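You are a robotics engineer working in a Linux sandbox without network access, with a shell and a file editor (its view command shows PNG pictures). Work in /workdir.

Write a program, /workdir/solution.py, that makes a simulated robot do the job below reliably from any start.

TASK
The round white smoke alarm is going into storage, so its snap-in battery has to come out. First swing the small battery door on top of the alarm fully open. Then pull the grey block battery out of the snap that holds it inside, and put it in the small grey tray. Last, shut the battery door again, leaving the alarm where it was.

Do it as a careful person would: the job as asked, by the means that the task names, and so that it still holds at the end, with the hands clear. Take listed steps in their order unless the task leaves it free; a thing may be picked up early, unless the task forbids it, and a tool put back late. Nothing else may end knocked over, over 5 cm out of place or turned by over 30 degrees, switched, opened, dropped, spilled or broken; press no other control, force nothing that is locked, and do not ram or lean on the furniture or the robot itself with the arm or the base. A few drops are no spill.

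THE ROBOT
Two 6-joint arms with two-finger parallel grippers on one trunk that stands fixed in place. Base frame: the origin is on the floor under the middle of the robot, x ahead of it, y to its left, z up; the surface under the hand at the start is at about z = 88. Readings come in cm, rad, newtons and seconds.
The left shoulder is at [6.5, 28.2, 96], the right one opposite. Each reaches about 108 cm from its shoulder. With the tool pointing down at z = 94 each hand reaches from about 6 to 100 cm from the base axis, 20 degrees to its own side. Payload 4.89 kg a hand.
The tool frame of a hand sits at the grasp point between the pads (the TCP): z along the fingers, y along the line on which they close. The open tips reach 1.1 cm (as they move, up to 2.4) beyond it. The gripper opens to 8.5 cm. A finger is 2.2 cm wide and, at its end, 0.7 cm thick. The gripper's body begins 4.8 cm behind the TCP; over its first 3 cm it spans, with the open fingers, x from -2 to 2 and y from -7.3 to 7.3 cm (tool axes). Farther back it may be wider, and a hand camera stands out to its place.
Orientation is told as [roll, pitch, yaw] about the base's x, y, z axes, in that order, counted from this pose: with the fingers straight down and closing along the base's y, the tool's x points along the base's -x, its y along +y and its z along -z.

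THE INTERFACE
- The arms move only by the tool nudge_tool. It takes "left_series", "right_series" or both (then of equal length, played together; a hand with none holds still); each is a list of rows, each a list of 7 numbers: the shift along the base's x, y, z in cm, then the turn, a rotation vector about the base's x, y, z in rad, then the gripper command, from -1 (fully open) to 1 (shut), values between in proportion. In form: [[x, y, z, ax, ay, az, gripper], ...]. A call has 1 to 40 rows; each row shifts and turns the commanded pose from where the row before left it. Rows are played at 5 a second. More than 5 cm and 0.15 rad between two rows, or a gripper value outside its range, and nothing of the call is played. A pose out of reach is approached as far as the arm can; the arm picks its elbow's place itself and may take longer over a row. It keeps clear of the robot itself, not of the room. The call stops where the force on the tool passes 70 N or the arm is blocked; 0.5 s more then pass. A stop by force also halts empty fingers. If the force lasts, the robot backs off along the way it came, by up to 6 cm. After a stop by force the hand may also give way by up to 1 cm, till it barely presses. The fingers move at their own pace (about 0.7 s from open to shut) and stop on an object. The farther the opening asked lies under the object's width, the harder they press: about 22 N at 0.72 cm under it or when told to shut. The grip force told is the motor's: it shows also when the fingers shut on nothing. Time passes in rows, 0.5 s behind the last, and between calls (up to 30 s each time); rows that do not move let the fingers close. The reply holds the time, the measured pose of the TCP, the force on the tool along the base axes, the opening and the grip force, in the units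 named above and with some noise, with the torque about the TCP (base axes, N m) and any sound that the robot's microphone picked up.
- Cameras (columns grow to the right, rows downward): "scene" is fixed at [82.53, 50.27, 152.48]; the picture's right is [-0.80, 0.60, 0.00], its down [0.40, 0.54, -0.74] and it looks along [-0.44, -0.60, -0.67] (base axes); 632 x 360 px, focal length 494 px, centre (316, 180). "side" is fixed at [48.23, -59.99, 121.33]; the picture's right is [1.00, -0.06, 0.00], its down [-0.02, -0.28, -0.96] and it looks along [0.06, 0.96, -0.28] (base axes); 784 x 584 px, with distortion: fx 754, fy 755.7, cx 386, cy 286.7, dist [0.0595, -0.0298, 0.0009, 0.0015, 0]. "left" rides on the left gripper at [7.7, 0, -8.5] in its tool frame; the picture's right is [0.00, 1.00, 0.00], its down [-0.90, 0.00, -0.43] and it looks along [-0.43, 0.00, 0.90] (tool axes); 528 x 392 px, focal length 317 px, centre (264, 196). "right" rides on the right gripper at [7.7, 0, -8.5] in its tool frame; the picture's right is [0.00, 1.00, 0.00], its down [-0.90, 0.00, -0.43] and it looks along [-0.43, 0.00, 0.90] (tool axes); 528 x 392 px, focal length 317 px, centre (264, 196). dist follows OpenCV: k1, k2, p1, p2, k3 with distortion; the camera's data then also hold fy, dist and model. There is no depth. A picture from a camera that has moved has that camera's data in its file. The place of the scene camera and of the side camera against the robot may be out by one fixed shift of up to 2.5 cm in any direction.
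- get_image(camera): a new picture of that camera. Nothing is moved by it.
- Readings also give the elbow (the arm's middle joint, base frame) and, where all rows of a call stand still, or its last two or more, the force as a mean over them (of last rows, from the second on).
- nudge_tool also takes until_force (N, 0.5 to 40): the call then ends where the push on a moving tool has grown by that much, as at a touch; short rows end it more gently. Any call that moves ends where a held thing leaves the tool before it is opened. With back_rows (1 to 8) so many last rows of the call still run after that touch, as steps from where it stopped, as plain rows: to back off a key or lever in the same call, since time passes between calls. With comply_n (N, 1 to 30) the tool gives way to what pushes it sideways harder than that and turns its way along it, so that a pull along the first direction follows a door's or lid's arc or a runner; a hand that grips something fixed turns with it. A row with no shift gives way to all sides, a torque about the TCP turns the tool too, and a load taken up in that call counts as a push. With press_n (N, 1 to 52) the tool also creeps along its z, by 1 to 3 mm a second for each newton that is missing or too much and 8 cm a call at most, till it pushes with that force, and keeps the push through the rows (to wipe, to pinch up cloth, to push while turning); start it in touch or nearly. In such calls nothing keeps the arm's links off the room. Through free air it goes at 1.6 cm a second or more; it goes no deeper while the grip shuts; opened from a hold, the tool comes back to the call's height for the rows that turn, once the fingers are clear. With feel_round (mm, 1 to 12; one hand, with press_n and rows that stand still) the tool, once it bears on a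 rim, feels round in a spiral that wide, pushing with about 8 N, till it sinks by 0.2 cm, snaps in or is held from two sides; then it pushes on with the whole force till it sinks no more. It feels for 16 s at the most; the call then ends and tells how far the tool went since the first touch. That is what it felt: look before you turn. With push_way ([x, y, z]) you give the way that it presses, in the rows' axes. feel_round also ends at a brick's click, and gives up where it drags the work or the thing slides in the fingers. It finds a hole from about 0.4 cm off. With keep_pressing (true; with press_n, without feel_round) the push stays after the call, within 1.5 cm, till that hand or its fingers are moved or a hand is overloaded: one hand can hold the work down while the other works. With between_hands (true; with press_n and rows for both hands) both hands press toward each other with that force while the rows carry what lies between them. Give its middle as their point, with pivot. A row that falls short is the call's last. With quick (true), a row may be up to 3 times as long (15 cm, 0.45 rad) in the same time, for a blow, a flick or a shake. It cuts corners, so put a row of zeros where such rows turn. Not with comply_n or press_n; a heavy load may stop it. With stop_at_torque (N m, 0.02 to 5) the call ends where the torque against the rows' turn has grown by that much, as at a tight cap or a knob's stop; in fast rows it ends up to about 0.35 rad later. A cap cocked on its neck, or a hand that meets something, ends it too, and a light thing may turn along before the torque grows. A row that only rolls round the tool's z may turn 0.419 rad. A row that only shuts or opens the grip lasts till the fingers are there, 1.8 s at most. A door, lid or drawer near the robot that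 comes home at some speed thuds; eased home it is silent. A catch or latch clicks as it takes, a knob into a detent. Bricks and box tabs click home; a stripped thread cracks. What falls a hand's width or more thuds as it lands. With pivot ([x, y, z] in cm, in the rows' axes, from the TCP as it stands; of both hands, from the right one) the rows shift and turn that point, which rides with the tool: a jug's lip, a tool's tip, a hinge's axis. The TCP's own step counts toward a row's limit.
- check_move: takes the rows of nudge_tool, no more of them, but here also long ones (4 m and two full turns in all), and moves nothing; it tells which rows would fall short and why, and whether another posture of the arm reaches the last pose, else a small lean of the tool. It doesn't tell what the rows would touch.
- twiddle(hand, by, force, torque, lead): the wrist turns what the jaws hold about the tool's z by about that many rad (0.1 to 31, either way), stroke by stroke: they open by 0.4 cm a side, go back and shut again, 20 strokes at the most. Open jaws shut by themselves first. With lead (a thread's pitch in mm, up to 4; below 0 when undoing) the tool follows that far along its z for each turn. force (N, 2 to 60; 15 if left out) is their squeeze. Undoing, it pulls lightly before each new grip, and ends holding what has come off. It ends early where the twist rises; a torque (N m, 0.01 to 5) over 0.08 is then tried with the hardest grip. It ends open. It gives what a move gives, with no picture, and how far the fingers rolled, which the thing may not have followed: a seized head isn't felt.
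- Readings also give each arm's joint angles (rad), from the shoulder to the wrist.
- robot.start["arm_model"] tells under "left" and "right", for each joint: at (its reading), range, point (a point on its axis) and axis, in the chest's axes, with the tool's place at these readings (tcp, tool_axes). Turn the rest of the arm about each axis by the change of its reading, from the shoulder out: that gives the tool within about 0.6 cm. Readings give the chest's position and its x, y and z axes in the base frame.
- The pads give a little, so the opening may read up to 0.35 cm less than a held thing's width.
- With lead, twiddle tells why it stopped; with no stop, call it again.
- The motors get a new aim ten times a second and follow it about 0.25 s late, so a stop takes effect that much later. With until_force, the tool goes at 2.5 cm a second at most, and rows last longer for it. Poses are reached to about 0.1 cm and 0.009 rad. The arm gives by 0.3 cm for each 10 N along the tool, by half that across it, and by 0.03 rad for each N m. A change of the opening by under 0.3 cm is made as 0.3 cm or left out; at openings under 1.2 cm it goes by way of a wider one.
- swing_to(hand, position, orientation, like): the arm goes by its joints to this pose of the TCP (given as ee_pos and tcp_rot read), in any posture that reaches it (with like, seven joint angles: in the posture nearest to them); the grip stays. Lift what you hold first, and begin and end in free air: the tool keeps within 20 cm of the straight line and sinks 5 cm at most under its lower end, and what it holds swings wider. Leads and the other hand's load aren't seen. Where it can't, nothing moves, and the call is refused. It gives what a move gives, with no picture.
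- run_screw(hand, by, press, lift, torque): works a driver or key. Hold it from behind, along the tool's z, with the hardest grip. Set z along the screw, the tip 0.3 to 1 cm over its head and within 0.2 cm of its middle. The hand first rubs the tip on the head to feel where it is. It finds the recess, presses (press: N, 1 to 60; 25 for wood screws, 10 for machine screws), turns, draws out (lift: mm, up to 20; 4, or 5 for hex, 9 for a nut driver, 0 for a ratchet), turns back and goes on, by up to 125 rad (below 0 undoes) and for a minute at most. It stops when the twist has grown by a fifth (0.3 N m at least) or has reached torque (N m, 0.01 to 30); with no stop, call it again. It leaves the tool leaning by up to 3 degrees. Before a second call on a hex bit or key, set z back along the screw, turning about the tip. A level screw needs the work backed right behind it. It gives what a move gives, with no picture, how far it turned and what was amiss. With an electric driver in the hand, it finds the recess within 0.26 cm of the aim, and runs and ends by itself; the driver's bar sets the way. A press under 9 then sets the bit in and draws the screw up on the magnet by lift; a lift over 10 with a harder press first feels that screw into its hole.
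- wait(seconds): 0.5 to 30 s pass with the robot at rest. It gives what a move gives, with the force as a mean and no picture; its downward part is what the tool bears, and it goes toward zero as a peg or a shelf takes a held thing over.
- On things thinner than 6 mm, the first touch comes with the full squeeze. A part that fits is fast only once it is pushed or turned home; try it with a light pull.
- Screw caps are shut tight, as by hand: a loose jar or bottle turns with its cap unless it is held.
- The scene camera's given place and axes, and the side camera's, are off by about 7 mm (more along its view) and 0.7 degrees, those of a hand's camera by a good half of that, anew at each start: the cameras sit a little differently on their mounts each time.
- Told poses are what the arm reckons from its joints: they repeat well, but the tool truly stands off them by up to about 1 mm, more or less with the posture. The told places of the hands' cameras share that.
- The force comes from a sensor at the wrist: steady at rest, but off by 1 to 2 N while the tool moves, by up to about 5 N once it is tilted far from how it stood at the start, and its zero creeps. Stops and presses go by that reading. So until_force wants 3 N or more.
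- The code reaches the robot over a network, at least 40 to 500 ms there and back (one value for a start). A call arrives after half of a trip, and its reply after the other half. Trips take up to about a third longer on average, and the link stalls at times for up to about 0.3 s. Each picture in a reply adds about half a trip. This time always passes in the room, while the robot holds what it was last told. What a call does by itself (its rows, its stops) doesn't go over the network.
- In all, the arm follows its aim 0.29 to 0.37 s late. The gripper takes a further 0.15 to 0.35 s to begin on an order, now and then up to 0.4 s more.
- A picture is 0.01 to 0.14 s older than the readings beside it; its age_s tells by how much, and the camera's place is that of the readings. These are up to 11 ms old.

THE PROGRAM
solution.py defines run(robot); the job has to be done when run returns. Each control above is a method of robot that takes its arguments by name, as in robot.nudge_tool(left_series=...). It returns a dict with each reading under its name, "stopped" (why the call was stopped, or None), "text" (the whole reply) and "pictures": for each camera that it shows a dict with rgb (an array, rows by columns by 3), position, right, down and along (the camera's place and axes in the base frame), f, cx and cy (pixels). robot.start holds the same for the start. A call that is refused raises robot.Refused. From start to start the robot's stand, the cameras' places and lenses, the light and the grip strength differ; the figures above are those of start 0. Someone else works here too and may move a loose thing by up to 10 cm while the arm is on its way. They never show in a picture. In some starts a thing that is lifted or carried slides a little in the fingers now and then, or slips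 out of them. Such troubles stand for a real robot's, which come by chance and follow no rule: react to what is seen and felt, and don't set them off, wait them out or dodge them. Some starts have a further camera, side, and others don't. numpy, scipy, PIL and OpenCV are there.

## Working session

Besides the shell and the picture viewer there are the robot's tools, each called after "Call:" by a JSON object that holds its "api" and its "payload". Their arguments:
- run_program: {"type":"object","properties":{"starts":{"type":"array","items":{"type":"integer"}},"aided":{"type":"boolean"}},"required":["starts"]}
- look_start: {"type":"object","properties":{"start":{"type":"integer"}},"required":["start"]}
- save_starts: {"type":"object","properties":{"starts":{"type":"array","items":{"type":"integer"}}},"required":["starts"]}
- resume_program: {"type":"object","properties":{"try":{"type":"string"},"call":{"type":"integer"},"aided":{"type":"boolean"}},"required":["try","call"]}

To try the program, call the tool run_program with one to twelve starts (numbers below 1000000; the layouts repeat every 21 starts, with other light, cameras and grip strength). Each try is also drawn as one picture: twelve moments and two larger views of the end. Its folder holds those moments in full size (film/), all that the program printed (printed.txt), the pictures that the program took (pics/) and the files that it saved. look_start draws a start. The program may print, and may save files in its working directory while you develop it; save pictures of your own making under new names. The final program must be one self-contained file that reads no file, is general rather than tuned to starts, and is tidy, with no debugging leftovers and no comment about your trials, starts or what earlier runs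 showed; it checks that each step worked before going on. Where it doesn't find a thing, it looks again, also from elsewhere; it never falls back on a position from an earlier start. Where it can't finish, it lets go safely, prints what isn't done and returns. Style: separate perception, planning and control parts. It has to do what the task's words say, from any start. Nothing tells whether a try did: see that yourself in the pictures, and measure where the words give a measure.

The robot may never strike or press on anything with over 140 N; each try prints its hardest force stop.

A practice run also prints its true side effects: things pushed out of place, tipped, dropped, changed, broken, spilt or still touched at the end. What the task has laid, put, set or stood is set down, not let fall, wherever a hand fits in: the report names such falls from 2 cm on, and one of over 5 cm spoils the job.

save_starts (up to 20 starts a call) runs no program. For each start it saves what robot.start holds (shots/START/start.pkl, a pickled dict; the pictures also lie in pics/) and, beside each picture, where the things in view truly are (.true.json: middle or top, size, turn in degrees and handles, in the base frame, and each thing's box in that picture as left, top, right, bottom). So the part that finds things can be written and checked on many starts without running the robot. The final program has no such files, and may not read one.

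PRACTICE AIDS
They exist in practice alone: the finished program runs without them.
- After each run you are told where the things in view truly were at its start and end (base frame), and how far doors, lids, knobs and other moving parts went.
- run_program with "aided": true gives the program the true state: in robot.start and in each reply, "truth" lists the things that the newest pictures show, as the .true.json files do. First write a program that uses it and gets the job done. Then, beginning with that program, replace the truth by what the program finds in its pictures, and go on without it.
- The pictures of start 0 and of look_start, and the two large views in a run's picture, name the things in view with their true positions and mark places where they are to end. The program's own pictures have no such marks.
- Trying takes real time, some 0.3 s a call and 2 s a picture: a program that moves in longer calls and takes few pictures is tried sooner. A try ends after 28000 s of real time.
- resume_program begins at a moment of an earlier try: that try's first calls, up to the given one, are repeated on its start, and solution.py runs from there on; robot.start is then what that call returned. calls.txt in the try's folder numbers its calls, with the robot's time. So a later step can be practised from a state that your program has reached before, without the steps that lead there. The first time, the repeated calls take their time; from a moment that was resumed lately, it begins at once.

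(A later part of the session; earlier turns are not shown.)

```bash
cd /workdir && ls . dev runs && cat dev/p1_head.py dev/p2_perc.py
```

```text
.:
dev
pics
runs
shots
solution.py
start0

dev:
chroma.py
e1.py
e2.py
e3.py
e4.py
e5.py
e6.py
g.png
grid.py
lib.py
m.png
m2.png
mk.sh
mont.py
p1_head.py
p2_perc.py
perc.py
rect.py
summ.py
t1.py

runs:
003_start0
004_start0
005_start0
006_start0
007_start0
008_start1
008_start2
008_start3
009_start10
009_start11
009_start4
009_start5
009_start6
009_start7
009_start8
009_start9
"""Open a smoke alarm's battery door, move the battery to the tray and shut the door again.

The left hand works the door and holds the alarm down; the right hand moves the battery.
Lengths are in cm, angles in rad, forces in N.
"""
import itertools
import math
from dataclasses import dataclass

import cv2
import numpy as np
from scipy.optimize import least_squares, minimize
from scipy.spatial.transform import Rotation

# ======================================================================================
# Shapes
# ======================================================================================

UP = np.array([0.0, 0.0, 1.0])
ROUGH_BENCH_Z = 88.0

# The alarm's frame has its origin under the alarm's middle and x toward the door's hinge.
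FOOT_RADIUS, TOP_RADIUS, TOP_Z = 6.6, 5.9, 3.2
SLOT_ENDS_X, SLOT_YS, SLOT_WIDTH = (-4.6, -2.4), -1.0 + 0.8 * np.arange(6), 0.3
SLOTS_MIDDLE = np.array([-3.5, 1.0, TOP_Z + 0.05])
LAMP_XY, LAMP_RADIUS = (-0.5, 2.5), 0.45
KEY_XY, KEY_RADIUS, KEY_TOP_Z = (-1.2, -3.4), 1.1, 4.0
SEAT = np.array([2.4, 0.0, TOP_Z])
HINGE = np.array([4.2, 0.0, 5.2])

# The door is a hood over the battery; this is its box, from the hinge, when it is shut.
HOOD_LOW, HOOD_HIGH = np.array([-3.55, -3.1, -2.05]), np.array([0.0, 3.1, 0.1])
DOOR_WIDTH, DOOR_OPEN = 6.2, math.radians(120)

BATTERY_FLAT = (2.6, 4.6, 1.7)
BATTERY_WAYS_TO_LIE = (BATTERY_FLAT, (1.7, 4.6, 2.6), (1.7, 2.6, 4.6))
TRAY_SIZE, TRAY_WALL = (13.0, 9.0, 3.0), 0.3

FULL_GAP, FINGER_WIDTH, FINGER_THICKNESS = 8.5, 2.2, 0.7
CAMERA_IN_TOOL, CAMERA_SIGHT = np.array([7.7, 0.0, -8.5]), np.array([-0.43, 0.0, 0.903])
TOOL_DOWN = np.diag([-1.0, 1.0, -1.0])


def turn(axes, angles):
    """Rotation matrix for turns about fixed axes, such as turn('y', 0.3)."""
    return Rotation.from_euler(axes, angles).as_matrix()


def wrap(angle, period=2 * math.pi):
    return (angle + period / 2) % period - period / 2


@dataclass(frozen=True)
class Place:
    """Where an upright thing stands: the middle of its foot and its turn about the vertical."""
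    origin: np.ndarray
    yaw: float

    @property
    def axes(self):
        c, s = math.cos(self.yaw), math.sin(self.yaw)
        return np.array([[c, -s, 0.0], [s, c, 0.0], [0.0, 0.0, 1.0]])

    def world(self, points):
        return np.asarray(points, float) @ self.axes.T + self.origin

    def local(self, points):
        return (np.asarray(points, float) - self.origin) @ self.axes

    def shift_from(self, other):
        return float(np.linalg.norm((self.origin - other.origin)[:2]))


def box_corners(low, high):
    return np.array(list(itertools.product(*zip(low, high))), float)


def standing_box(size):
    """Lowest and highest corner of a box that stands on the origin."""
    return np.array(size) * [-0.5, -0.5, 0.0], np.array(size) * [0.5, 0.5, 1.0]


# ======================================================================================
# Perception
# ======================================================================================

class Picture:
    """A picture with its camera. It keeps two maps: log brightness ('light') and the log ratio
    of red to blue ('warmth'), in which grey things stand out from wood in sun and shade."""

    def __init__(self, data, mount_error=(0.0, 0.0, 0.0), finger_gap=None):
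        self.axes = np.array([data["right"], data["down"], data["along"]], float)
        self.position = np.array(data["position"], float) + np.array(mount_error) @ self.axes
        self.focal = np.array([data["f"], data.get("fy", data["f"])], float)
        self.centre = np.array([data["cx"], data["cy"]], float) - 0.5
        self.distortion = data.get("dist")
        rgb = np.asarray(data["rgb"], np.float32) + 8.0
        soft = cv2.GaussianBlur(rgb, (0, 0), 1.0)
        self.light = np.log(cv2.GaussianBlur(rgb.mean(axis=2), (0, 0), 0.6))
        self.warmth = np.log(soft[..., 0] / soft[..., 2])
        if finger_gap is not None:
            self._hide_fingers(finger_gap)

    def _hide_fingers(self, gap):
        rows, columns = np.indices(self.light.shape)
        x = (columns - self.centre[0]) / self.focal[0]
        y = (rows - self.centre[1]) / self.focal[1]
        hidden = (y > 0.14) & (np.abs(x) > 0.31) if gap > FULL_GAP - 0.3 else y > 0.09
        self.light[hidden] = self.warmth[hidden] = np.nan

    def project(self, points):
        """Pixels of points; not a number for those far outside the field of view."""
        seen = (points - self.position) @ self.axes.T
        flat = seen[..., :2] / np.maximum(seen[..., 2:], 1e-3)
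        flat = np.where((np.abs(flat) > 1.5).any(axis=-1, keepdims=True), np.nan, flat)
        if self.distortion is not None:
            k1, k2, p1, p2, k3 = self.distortion[:5]
            x, y = flat[..., 0], flat[..., 1]
            r2 = x * x + y * y
            gain = 1 + r2 * (k1 + r2 * (k2 + r2 * k3))
            flat = np.stack([x * gain + 2 * p1 * x * y + p2 * (r2 + 2 * x * x),
                             y * gain + 2 * p2 * x * y + p1 * (r2 + 2 * y * y)], axis=-1)
        return flat * self.focal + self.centre

    def slide_to_height(self, points, z):
        """The points at height z that the camera sees in the same directions."""
        rays = points - self.position
        return self.position + rays * (z - self.position[2]) / rays[..., 2:]

    @staticmethod
    def sample(image, pixels):
        """Values of a map at a two-dimensional array of pixels; not a number where unseen."""
        pixels = np.nan_to_num(pixels, nan=-9.0).astype(np.float32)
        return cv2.remap(image, pixels, None, cv2.INTER_LINEAR,
                         borderMode=cv2.BORDER_CONSTANT, borderValue=float("nan"))

    def plan_view(self, image, middle, reach, cell):
        """A map laid onto the level plane through middle, and the point of each cell."""
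        x, y = square_grid(reach, cell)
        points = np.stack([x, y, np.zeros_like(x)], axis=-1) + middle
        return self.sample(image, self.project(points)), points


def square_grid(reach, cell, yaw=0.0):
    """Coordinates of the cells of a square about the origin, in axes turned by yaw."""
    steps = cell * np.arange(-round(reach / cell), round(reach / cell) + 1)
    x, y = np.meshgrid(steps, steps, indexing="ij")
    return x * math.cos(yaw) + y * math.sin(yaw), y * math.cos(yaw) - x * math.sin(yaw)


def correlate(image, kernel):
    return cv2.filter2D(image.astype(np.float32), -1, kernel.astype(np.float32),
                        borderType=cv2.BORDER_CONSTANT)


def alarm_face(yaw, cell):
    """Log brightness of the alarm's top from above, and the part that the door never hides."""
    x, y = square_grid(TOP_RADIUS + 0.9, cell / 3, yaw)
    radius = np.hypot(x, y)
    face = np.where(radius < TOP_RADIUS, 0.0, -0.3)
    across = np.abs(y[..., None] - SLOT_YS).min(axis=-1)
    face[(across < SLOT_WIDTH / 2 + 0.02) & (x > SLOT_ENDS_X[0]) & (x < SLOT_ENDS_X[1])] = -1.3
    face[np.hypot(x - LAMP_XY[0], y - LAMP_XY[1]) < LAMP_RADIUS] = -0.8
    face[np.hypot(x - KEY_XY[0], y - KEY_XY[1]) < KEY_RADIUS] = -0.5
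    mask = (radius < TOP_RADIUS + 0.9) & (x < 0.0)
    inner = slice(len(x) // 2 % 3, None, 3)
    return cv2.GaussianBlur(face, (0, 0), 2.0)[inner, inner], mask[inner, inner]


def spot_alarm(picture, near, reach, cell=0.15):
    """Rough place of the alarm within reach of a point on the bench: (likeness, place)."""
    plan, points = picture.plan_view(picture.light, near + TOP_Z * UP, reach + FOOT_RADIUS, cell)
    seen = np.isfinite(plan)
    if not seen.any():
        return 0.0, None
    plan = cv2.GaussianBlur(np.where(seen, plan - plan[seen].mean(), 0.0), (0, 0), 0.5)
    best = (0.0, None)
    for yaw in np.radians(np.arange(0, 360, 8)):
        face, mask = alarm_face(yaw, cell)
        face = (face - face[mask].mean()) * mask
        weight = mask / mask.sum()
        spread = correlate(plan ** 2, weight) - correlate(plan, weight) ** 2
        likeness = correlate(plan, face * weight) / np.sqrt(
            (np.maximum(spread, 0.0) + 0.005) * (face ** 2 * weight).sum())
        peak = np.unravel_index(likeness.argmax(), likeness.shape)
        if likeness[peak] > best[0]:
            best = (float(likeness[peak]), Place(points[peak] - TOP_Z * UP, wrap(yaw)))
    return best


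def slot_edges():
    """Points on the edges of the alarm's slots, and their normals from dark to bright."""
    edges = []
    for y, side in itertools.product(SLOT_YS, (-1, 1)):
        for x in np.linspace(SLOT_ENDS_X[0] + 0.3, SLOT_ENDS_X[1] - 0.3, 7):
            edges.append([[x, y + side * SLOT_WIDTH / 2, SLOTS_MIDDLE[2]], [0, side, 0]])
        edges.append([[SLOT_ENDS_X[side > 0], y, SLOTS_MIDDLE[2]], [side, 0, 0]])
    return np.array(edges, float).transpose(1, 0, 2)


def fit_alarm(picture, place):
    """Exact place of the alarm, its height included, from its slots; None if they don't fit."""
    points, normals = slot_edges()
    steps = np.linspace(-0.3, 0.3, 31)
    between = (steps[1:] + steps[:-1]) / 2
    for _ in range(3):
        lines = place.world(points[:, None] + normals[:, None] * steps[:, None])
        rise = np.diff(np.exp(picture.sample(picture.light, picture.project(lines))), axis=1)
        if np.isnan(rise).any():
            return None
        weight = np.maximum(rise - 0.4 * rise.max(axis=1, keepdims=True), 0.0) + 1e-9
        found = place.world(points + normals * (weight @ between / weight.sum(axis=1))[:, None])

        def misfit(p):
            on_top = picture.slide_to_height(found, p[2] + SLOTS_MIDDLE[2])
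            return ((Place(p[:3], p[3]).local(on_top) - points) * normals).sum(axis=1) - p[4]

        fit = least_squares(misfit, [*place.origin, place.yaw, 0.0], loss="soft_l1", f_scale=0.02)
        place = Place(fit.x[:3], fit.x[3])
    return place if np.percentile(np.abs(fit.fun), 80) < 0.04 else None


def settle_on_bench(picture, place, bench_z):
    """The alarm's place moved along the line of sight to the known height of the bench."""
    slots = place.world(SLOTS_MIDDLE)
    shift = picture.slide_to_height(slots, bench_z + SLOTS_MIDDLE[2]) - slots
    return Place(place.origin + shift, place.yaw)


def combine_views(pictures, places):
    """From views of the alarm from several sides: its place, the error of the camera's mount
    (in the camera's axes) and the largest disagreement that is left between the views."""
    yaw = places[0].yaw + np.mean([wrap(place.yaw - places[0].yaw) for place in places])
    slots = np.concatenate([place.world(SLOTS_MIDDLE) for place in places])
    views = np.vstack([np.hstack([np.eye(3), -picture.axes.T]) for picture in pictures])
    small_error = np.hstack([np.zeros((3, 3)), 0.12 * np.eye(3)])
    solution = np.linalg.lstsq(np.vstack([views, small_error]), [*slots, 0, 0, 0], rcond=None)[0]
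    place = Place(solution[:3] - turn("z", yaw) @ SLOTS_MIDDLE, yaw)
    return place, solution[3:], float(np.abs(views @ solution - slots).max())


def door_edge_support(picture, alarm, angle):
    """How clearly the picture shows the hood's visible edges with the door at this angle."""
    swing = turn("y", angle)
    eye = (alarm.local(picture.position) - HINGE) @ swing
    support = length = 0.0
    for a, b in itertools.combinations(box_corners(HOOD_LOW, HOOD_HIGH), 2):
        shared = a == b
        faces_camera = shared & np.where(a == HOOD_LOW, eye < a, eye > a)
        along_hinge = a[0] == b[0] == HOOD_HIGH[0] and not shared[1]
        if shared.sum() != 2 or along_hinge or not faces_camera.any():
            continue
        line = picture.project(alarm.world(HINGE + np.linspace(a, b, 24)[2:-2] @ swing.T))
        span = np.linalg.norm(line[-1] - line[0])
        if not span > 3:
            continue
        normal = (line[-1] - line[0])[::-1] * [1, -1] / span
        pixels = line[:, None] + np.array([-1.3, 1.3])[:, None] * normal
        step = np.hypot(*(gain * np.median(np.diff(picture.sample(image, pixels)))
                          for image, gain in ((picture.light, 1), (picture.warmth, 2))))
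        length += span
        if np.isfinite(step):
            support += span * step / (step + 0.1)
    return support / max(length, 1.0)


def measure_door(pictures, alarm):
    """The door's angle from pictures taken from the front and from the side."""
    angles = np.radians(np.arange(-2, 125, 1.0))
    support = [sum(door_edge_support(p, alarm, angle) for p in pictures) for angle in angles]
    return float(angles[np.argmax(support)])


def seat_is_filled(picture, alarm):
    """Whether the battery's seat is much darker than the alarm's top in front of it."""
    def brightness(middle):
        x, y = square_grid(0.6, 0.1)
        patch = np.stack([x, 2.5 * y, 0 * x], axis=-1) + middle
        return np.median(picture.sample(picture.light, picture.project(alarm.world(patch))))

    return brightness([-1.3, 0.0, TOP_Z]) - brightness(SEAT + [-0.8, 0.0, 1.0])


def outline_support(picture, image, place, size, step, width):
    """Share of a box's outline across which a map rises outward by step; width is in pixels."""
    corners = picture.project(place.world(box_corners(*standing_box(size))))
    if np.isnan(corners).any():
        return 0.0
    start = cv2.convexHull(corners.astype(np.float32))[:, 0].astype(float)
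    sides = np.roll(start, -1, axis=0) - start
    spans = np.linalg.norm(sides, axis=1) + 1e-6
    outward = (sides[:, ::-1] * [1, -1] / spans[:, None])[:, None]
    lines = start[:, None] + np.linspace(0.06, 0.94, 16)[:, None] * sides[:, None]
    rise = (picture.sample(image, lines + width * outward)
            - picture.sample(image, lines - width * outward))
    weight = np.isfinite(rise) * spans[:, None] / (16 * spans.sum())
    return float((np.tanh(np.nan_to_num(rise) / step) * weight).sum() / max(weight.sum(), 0.7))


def box_guesses(picture, image, size, near, reach, step, count):
    """Places near a point on a level surface where the map is low over a box's footprint."""
    band = min(size[:2]) / 5
    cell = band / 3
    plan, points = picture.plan_view(image, near + size[2] / 2 * UP, reach + max(size), cell)
    seen = np.isfinite(plan)
    plan = np.nan_to_num(plan)

    def mean_over(kernel):
        share = correlate(seen, kernel / kernel.sum())
        total = correlate(plan, kernel / kernel.sum())
        return np.where(share > 0.3, total / np.maximum(share, 0.3), np.nan)

    yaws = np.radians(np.arange(0, 180, 10))
    scores = np.zeros((len(yaws), *plan.shape))
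    for score, yaw in zip(scores, yaws):
        x, y = square_grid(math.hypot(*size[:2]) / 2 + band, cell, yaw)
        for out, along, depth, breadth in ((x, y, *size[:2]), (y, x, *size[1::-1])):
            for beyond in (out - depth / 2, -out - depth / 2):
                strip = (np.abs(along) < breadth / 2) & (np.abs(beyond) < band)
                rise = mean_over(strip & (beyond > 0)) - mean_over(strip & (beyond <= 0))
                score += np.tanh(np.nan_to_num(rise) / step)
    best = np.where(np.linalg.norm((points - near)[..., :2], axis=-1) < reach, scores.max(axis=0), 0)
    guesses = []
    while len(guesses) < count and best.max() > 1.0:
        peak = np.unravel_index(best.argmax(), best.shape)
        guesses.append(Place(points[peak] - size[2] / 2 * UP, yaws[scores[:, *peak].argmax()]))
        best[np.linalg.norm(points - points[peak], axis=-1) < 3 * band] = 0
    return guesses


def find_boxes(picture, image, size, near, reach, step, count=4):
    """Boxes of this size standing at the height of near: a list of (support, place)."""
    boxes = []
    for guess in box_guesses(picture, image, size, near, reach, step, count):
        def moved(p):
            return Place(guess.origin + [p[0], p[1], 0], guess.yaw + 2 * p[2] / max(size))

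        pixel = np.linalg.norm(guess.origin - picture.position) / picture.focal[0]
        p = np.zeros(3)
        for width, softness in ((min(size[:2]) / 8 / pixel, 2.0), (2.5, 2.0)):
            p = minimize(lambda q: -outline_support(picture, image, moved(q), size,
                                                    softness * step, width),
                         p, method="Nelder-Mead",
                         options={"initial_simplex": p + width * pixel * np.eye(4, 3),
                                  "xatol": 0.02, "fatol": 0.005, "maxfev": 120}).x
        boxes.append((outline_support(picture, image, moved(p), size, step, 3.0), moved(p)))
    return boxes


def best_of(candidates):
    return max(candidates, key=lambda candidate: candidate[0], default=(0.0, None))


def find_tray(picture, near, reach):
    """The tray within reach of a point on the bench: (support, place)."""
    return best_of(find_boxes(picture, picture.warmth, TRAY_SIZE, near, reach, step=0.1))
```

```bash
cd /workdir && cat dev/lib.py dev/e6.py dev/t1.py dev/mk.sh dev/grid.py dev/summ.py
```

```text
import numpy as np, pickle, math
from scipy.spatial.transform import Rotation as Rot
R0=np.diag([-1.,1.,-1.])
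def rpy(r,p,y): return Rot.from_euler('xyz',[r,p,y]).as_matrix()@R0
class Bot:
    def __init__(s,robot):
        s.r=robot; s.last=robot.start; s.grip={'left':-1,'right':-1}; s.n=0; s.truth={}
        s.upd(robot.start)
    def upd(s,rep):
        if 'left_ee_pos' in rep: s.last=rep
        for t in (rep.get('truth') or []) if not isinstance(rep.get('truth'),dict) else rep['truth'].get('things',[]):
            s.truth[t['name']]=t
        return rep
    def pos(s,h): return np.array(s.last[h+'_ee_pos'],float)
    def rot(s,h): return rpy(*s.last[h+'_tcp_rot'])
    def rows(s,h,wps,step=3.0,astep=0.14):
        p,R=s.pos(h),s.rot(h); rows=[]
        for (p1,R1,g) in wps:
            p1=np.array(p1,float); R1=R if R1 is None else R1
            if g is None: g=s.grip[h]
            s.grip[h]=g
            d=p1-p; w=Rot.from_matrix(R1@R.T).as_rotvec()
            n=max(1,math.ceil(np.linalg.norm(d)/step),math.ceil(np.linalg.norm(w)/astep))
            rows+=[[*map(float,d/n),*map(float,w/n),float(g)]]*n
            p,R=p1,R1
        return rows
    def path(s,h,wps,step=3.0,astep=0.14,hold=0,**kw):
        rows=s.rows(h,wps,step,astep)+[[0,0,0,0,0,0,float(s.grip[h])]]*hold
        while rows:
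            rep=s.upd(s.r.nudge_tool(**{h+'_series':rows[:40]},**kw)); rows=rows[40:]
            s.show(h)
            if rep['stopped']: print('   STOP',rep['stopped']); break
        return rep
    def go(s,h,p,R=None,g=None,**kw): return s.path(h,[(p,R,g)],**kw)
    def show(s,h):
        l=s.last
        d=s.truth.get('smoke alarm battery door',{}).get('now'); a=s.truth.get('smoke alarm',{})
        print(f"t={l['time']} {h} p={l[h+'_ee_pos']} r={l[h+'_tcp_rot']} F={l[h+'_ft_force']} T={l[h+'_torque']} gap={l[h+'_finger_gap']} gf={l[h+'_finger_force']} door={d} alarm={a.get('centre')} {a.get('yaw')} {a.get('tilt')}",[x for x in l['text'].split('\n') if 'sound' in x or 'heard' in x], list(l.get('pictures',{})))
    def pic(s,cam):
        rep=s.upd(s.r.get_image(camera=cam)); return rep['pictures'][cam]
def Ry(a): return Rot.from_rotvec([0,a,0]).as_matrix()
def Rz(a): return Rot.from_rotvec([0,0,a]).as_matrix()
def gcmd(gap): return 1-2*gap/8.5
CAM=np.array([7.7,0,-8.5]); ALONG=np.array([-0.43,0,0.903])
LOG=open('log.txt','w')
class B2(Bot):
    def __init__(s,r):
        s.seen={}; s.data=[]; super().__init__(r)
    def upd(s,rep):
        super().upd(rep)
        for n in ('smoke alarm','screw tray'):
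            if n in s.truth:
                c=np.array(s.truth[n]['centre'])
                if n in s.seen and np.linalg.norm(c-s.seen[n])>0.5: print('MOVED',n,s.seen[n],c,s.truth[n]['yaw'],'t',s.last['time'],s.last['left_ee_pos'],s.last['right_ee_pos'])
                s.seen[n]=c
        return rep
    def show(s,h):
        l=s.last
        d=s.truth.get('smoke alarm battery door',{}).get('now'); a=s.truth.get('smoke alarm',{}); bt=s.truth.get('old nine volt battery',{})
        print(f"t={l['time']} {h} p={l[h+'_ee_pos']} r={l[h+'_tcp_rot']} F={l[h+'_ft_force']} gap={l[h+'_finger_gap']} gf={l[h+'_finger_force']} door={d} alarm={a.get('centre')} {a.get('yaw')} {a.get('tilt')} bat={bt.get('centre')} {bt.get('yaw')} {bt.get('tilt')}",[x for x in l['text'].split('\n') if 'heard' in x],file=LOG,flush=True)
    def pic(s,cam,tag=''):
        p=super().pic(cam)
        s.data.append(dict(tag=tag,cam=cam,pic=p,truth=dict(s.truth),last={k:v for k,v in s.last.items() if k not in('pictures','truth')}))
        pickle.dump(s.data,open('data.pkl','wb'))
    def view(s,h,T,dist,pitch,yaw,tag):
        R=rpy(0,pitch,yaw); s.go(h,T-R@(dist*ALONG+CAM),R,hold=2); s.pic(h,tag)
def run(robot):
    b=B2(robot)
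    def alarm():
        t=b.truth['smoke alarm']; A=np.array(t['centre']); A[2]=88; return A,np.radians(t['yaw'])
    def strokes(h,angles):
        A,yaw=alarm(); Z=Rz(yaw); H=np.array([4.2,0,5.2]); pad=np.array([-2.4,0,-0.5])
        for i,(a0,a1) in enumerate(zip(angles,angles[1:])):
            R=rpy(0,-0.6 if a1>a0 else -0.6+np.radians(a0-a1),0); z=R[:,2]
            P=H+Ry(np.radians(a0))@pad-1.4*z
            if i==0: b.go(h,A+Z@(P-6*z),Z@R,g=gcmd(7.9))
            b.go(h,A+Z@P,Z@R,g=gcmd(7.9),step=1)
            b.go(h,A+Z@P,Z@R,g=gcmd(5.8),hold=2)
            wps=[]
            for a in np.linspace(0,a1-a0,9)[1:]:
                Q=Ry(np.radians(a)); wps.append((A+Z@(H+Q@(P-H)),Z@Q@R,None))
            b.path(h,wps,hold=2)
            b.go(h,b.pos(h),None,g=gcmd(7.9),hold=2)
        b.go(h,b.pos(h)-6*b.rot(h)[:,2],None,g=-1)
    PL,PR=[50,32,120],[48,-22,120]
    b.go('right',PR,rpy(0,0,0)); b.pic('right','park')
    b.go('left',PL,rpy(0,0,0)); b.pic('left','park'); b.pic('scene','park')
    for pitch,yaw in ((0.1,0),(-0.2,0.8),(-0.2,-1.0),(-0.5,0)):
        A,ay=alarm(); b.view('left',A+[0,0,3.2],21,pitch,ay+yaw,'cal')
    strokes('left',(0,40,80,121.5))
    A,ay=alarm(); b.view('left',A+[1,0,4],23,-0.2,ay,'open'); b.view('left',A+[1,0,4],23,-0.4,ay-1.3,'openside')
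    b.go('left',PL,rpy(0,0,0))
    t=b.truth['screw tray']; b.view('right',np.array(t['centre']),30,0.2,0,'tray')
    for pitch,yaw in ((0.1,0),(-0.2,1.0),(-0.2,-0.6),(-0.5,0)):
        A,ay=alarm(); b.view('right',A+[0,0,3.2],22,pitch,ay+yaw,'cal')
    h='right'; A,ay=alarm(); Z=Rz(ay)
    R=rpy(0,-0.45,ay); z=R[:,2]
    P=A+Z@[2.1,0,3.95]-2.2*z
    b.go(h,P-4*z,R,g=gcmd(6.2)); b.pic(h,'pregrip')
    b.go(h,P,R,step=0.7)
    b.go(h,P,R,g=1,hold=3)
    L=rpy(-0.96,0,ay)
    C=A+Z@[-1.2,4.3,3.2]-(2.4*L[:,2]+0.7*L[:,1])
    b.go('left',C+Z@[0,10,8],L,g=1)
    b.path('left',[(C+Z@[0,2,1.5],L,None),(C+[0,0,0.6],L,None)],step=1.5,hold=1)
    b.go('left',C+[0,0,-0.6],L,step=0.1,until_force=6)
    b.upd(robot.nudge_tool(left_series=[[0,0,-0.1,0,0,0,1]]*3)); b.show('left')
    b.go(h,P+[0,0,0.8],R,step=0.1,hold=3); b.pic(h,'pulled')
    b.path('left',[(C+Z@[0,1,1],L,None),(C+Z@[0,10,8],L,None),(PL,rpy(0,0,0),-1)])
    b.go(h,P+[0,0,0.8]-3*z,R,step=1)
    t=b.truth['screw tray']; T=np.array(t['centre']); T[2]=88
    R2=rpy(0,-0.45,np.radians(t['yaw'])+np.pi/2)
    off=R.T@(A+Z@[2.4,0,3.2]-P)
    rep=b.go(h,T+[0,0,7]-R2@off,R2,step=2,hold=2); b.pic(h,'hover')
    if rep['stopped'] or b.last['right_finger_gap']<3:
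        print('LOST',rep['stopped'],b.truth.get('old nine volt battery'));
    else:
        t=b.truth['screw tray']; T=np.array(t['centre']); T[2]=88
        R2=rpy(0,-0.45,np.radians(t['yaw'])+np.pi/2)
        b.path(h,[(T+[0,0,7]-R2@off,R2,None),(T+[0,0,1.5]-R2@off,R2,None)],step=1.5,hold=1)
        b.go(h,T+[0,0,-0.2]-R2@off,R2,step=0.15,until_force=3)
        print('place z',(b.pos(h)+R2@off)[2])
        b.go(h,b.pos(h),None,g=gcmd(5.8),hold=2)
    b.go(h,b.pos(h)+[0,0,7],None); b.grip[h]=-1
    b.view('right',T+[0,0,1.5],26,0.3,np.pi/2,'placed')
    b.go('right',PR,rpy(0,0,0))
    A,ay=alarm(); b.view('left',A+[1,0,4],23,-0.2,ay,'empty')
    strokes('left',(120,80,40,3))
    A,ay=alarm(); Z=Rz(ay)
    b.go('left',A+Z@[1.6,0,8.7],rpy(0,0,ay),g=1,hold=3)
    b.go('left',A+Z@[1.6,0,7.2],rpy(0,0,ay),step=0.1,until_force=5)
    print('door z',b.pos('left')[2]-2.4)
    b.go('left',b.pos('left')+[0,0,4],None); b.grip['left']=-1
    b.view('left',A+[1,0,4],23,-0.2,ay,'shut'); b.view('left',A+[1,0,4],23,-0.4,ay-1.3,'shutside')
    b.go('left',PL,rpy(0,0,0))
import pickle,glob,sys,time,json,numpy as np
src=open('/workdir/dev/p1_head.py').read()+open('/workdir/dev/p2_perc.py').read()
open('/workdir/dev/perc.py','w').write(src)
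sys.path.insert(0,'/workdir/dev')
from perc import *
from summ import truth
def tp(t): return Place(np.array([*t['centre'][:2],88.0]),np.radians(t['yaw']))
if __name__=='__main__':
  for f in sorted(glob.glob('runs/00[89]*/data.pkl')):
    D=pickle.load(open(f,'rb')); out=f.split('/')[1]
    for cam in('left','right'):
        ps=[];pl=[];sc=[]
        for d in D:
            if d['tag']=='cal' and d['cam']==cam:
                T=tp(d['truth']['smoke alarm']); p=Picture(d['pic'],finger_gap=8.5)
                t0=time.time(); s,g=spot_alarm(p,T.origin+[2,-3,0],10); t1=time.time(); g2=fit_alarm(p,g)
                if g2 is None: print('FAIL',f,cam,s,g); continue
                ps.append(p);pl.append(g2);sc.append(round(s,2))
        P,m,r=combine_views(ps,pl)
        print(out,cam,sc,'err',np.round(P.origin-T.origin,2),round(np.degrees(P.yaw),1),'mount',np.round(m,2),'res',round(r,2))
  print(t1-t0)
#!/bin/bash
cat /workdir/dev/lib.py /workdir/dev/$1 > /workdir/solution.py
import sys,glob,cv2,numpy as np
def grid(fs,out,cols=3,scale=1.0):
    ims=[cv2.imread(f) for f in fs]
    h,w=int(392*scale),int(528*scale)
    res=[]
    for f,i in zip(fs,ims):
        k=min(w/i.shape[1],h/i.shape[0]); i=cv2.resize(i,None,fx=k,fy=k,interpolation=cv2.INTER_CUBIC if k>1 else cv2.INTER_AREA)
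        c=np.zeros((h,w,3),np.uint8); c[:min(h,i.shape[0]),:min(w,i.shape[1])]=i[:h,:w]
        cv2.putText(c,'/'.join(f.split('/')[-3::2]),(3,14),0,0.45,(0,255,255),1); res.append(c)
    while len(res)%cols: res.append(np.zeros((h,w,3),np.uint8))
    cv2.imwrite(out,np.vstack([np.hstack(res[i:i+cols]) for i in range(0,len(res),cols)]))
if __name__=='__main__':
    grid(sys.argv[3:],'/workdir/dev/g.png',int(sys.argv[1]),float(sys.argv[2]))
import pickle,json,glob,numpy as np
def truth(s):
    T={}
    for f in glob.glob(f'/workdir/shots/{s}/pics/*.true.json'):
        for t in json.load(open(f))['things']: T.setdefault(t['name'],t)
    return T
if __name__=='__main__':
  for s in range(40):
    d=pickle.load(open(f'shots/{s}/start.pkl','rb')); T=truth(s)
    a=T['smoke alarm'];dr=T['smoke alarm battery door'];tr=T['screw tray']
    print(s,a['centre'],a['size'],a['yaw'],a['foot_top_z'],'|',dr['pivot'],dr['handles'],dr['shut_open'],'|',tr['centre'],tr['size'],tr['yaw'],'|',d['left_ee_pos'],d['right_ee_pos'],list(d['pictures']),d['pictures']['left']['rgb'].shape,d['pictures']['left']['f'], d['chest position'])
  for s in range(0,8):
    print(s,[(k,v['centre']) for k,v in truth(s).items() if 'size' in v])
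```

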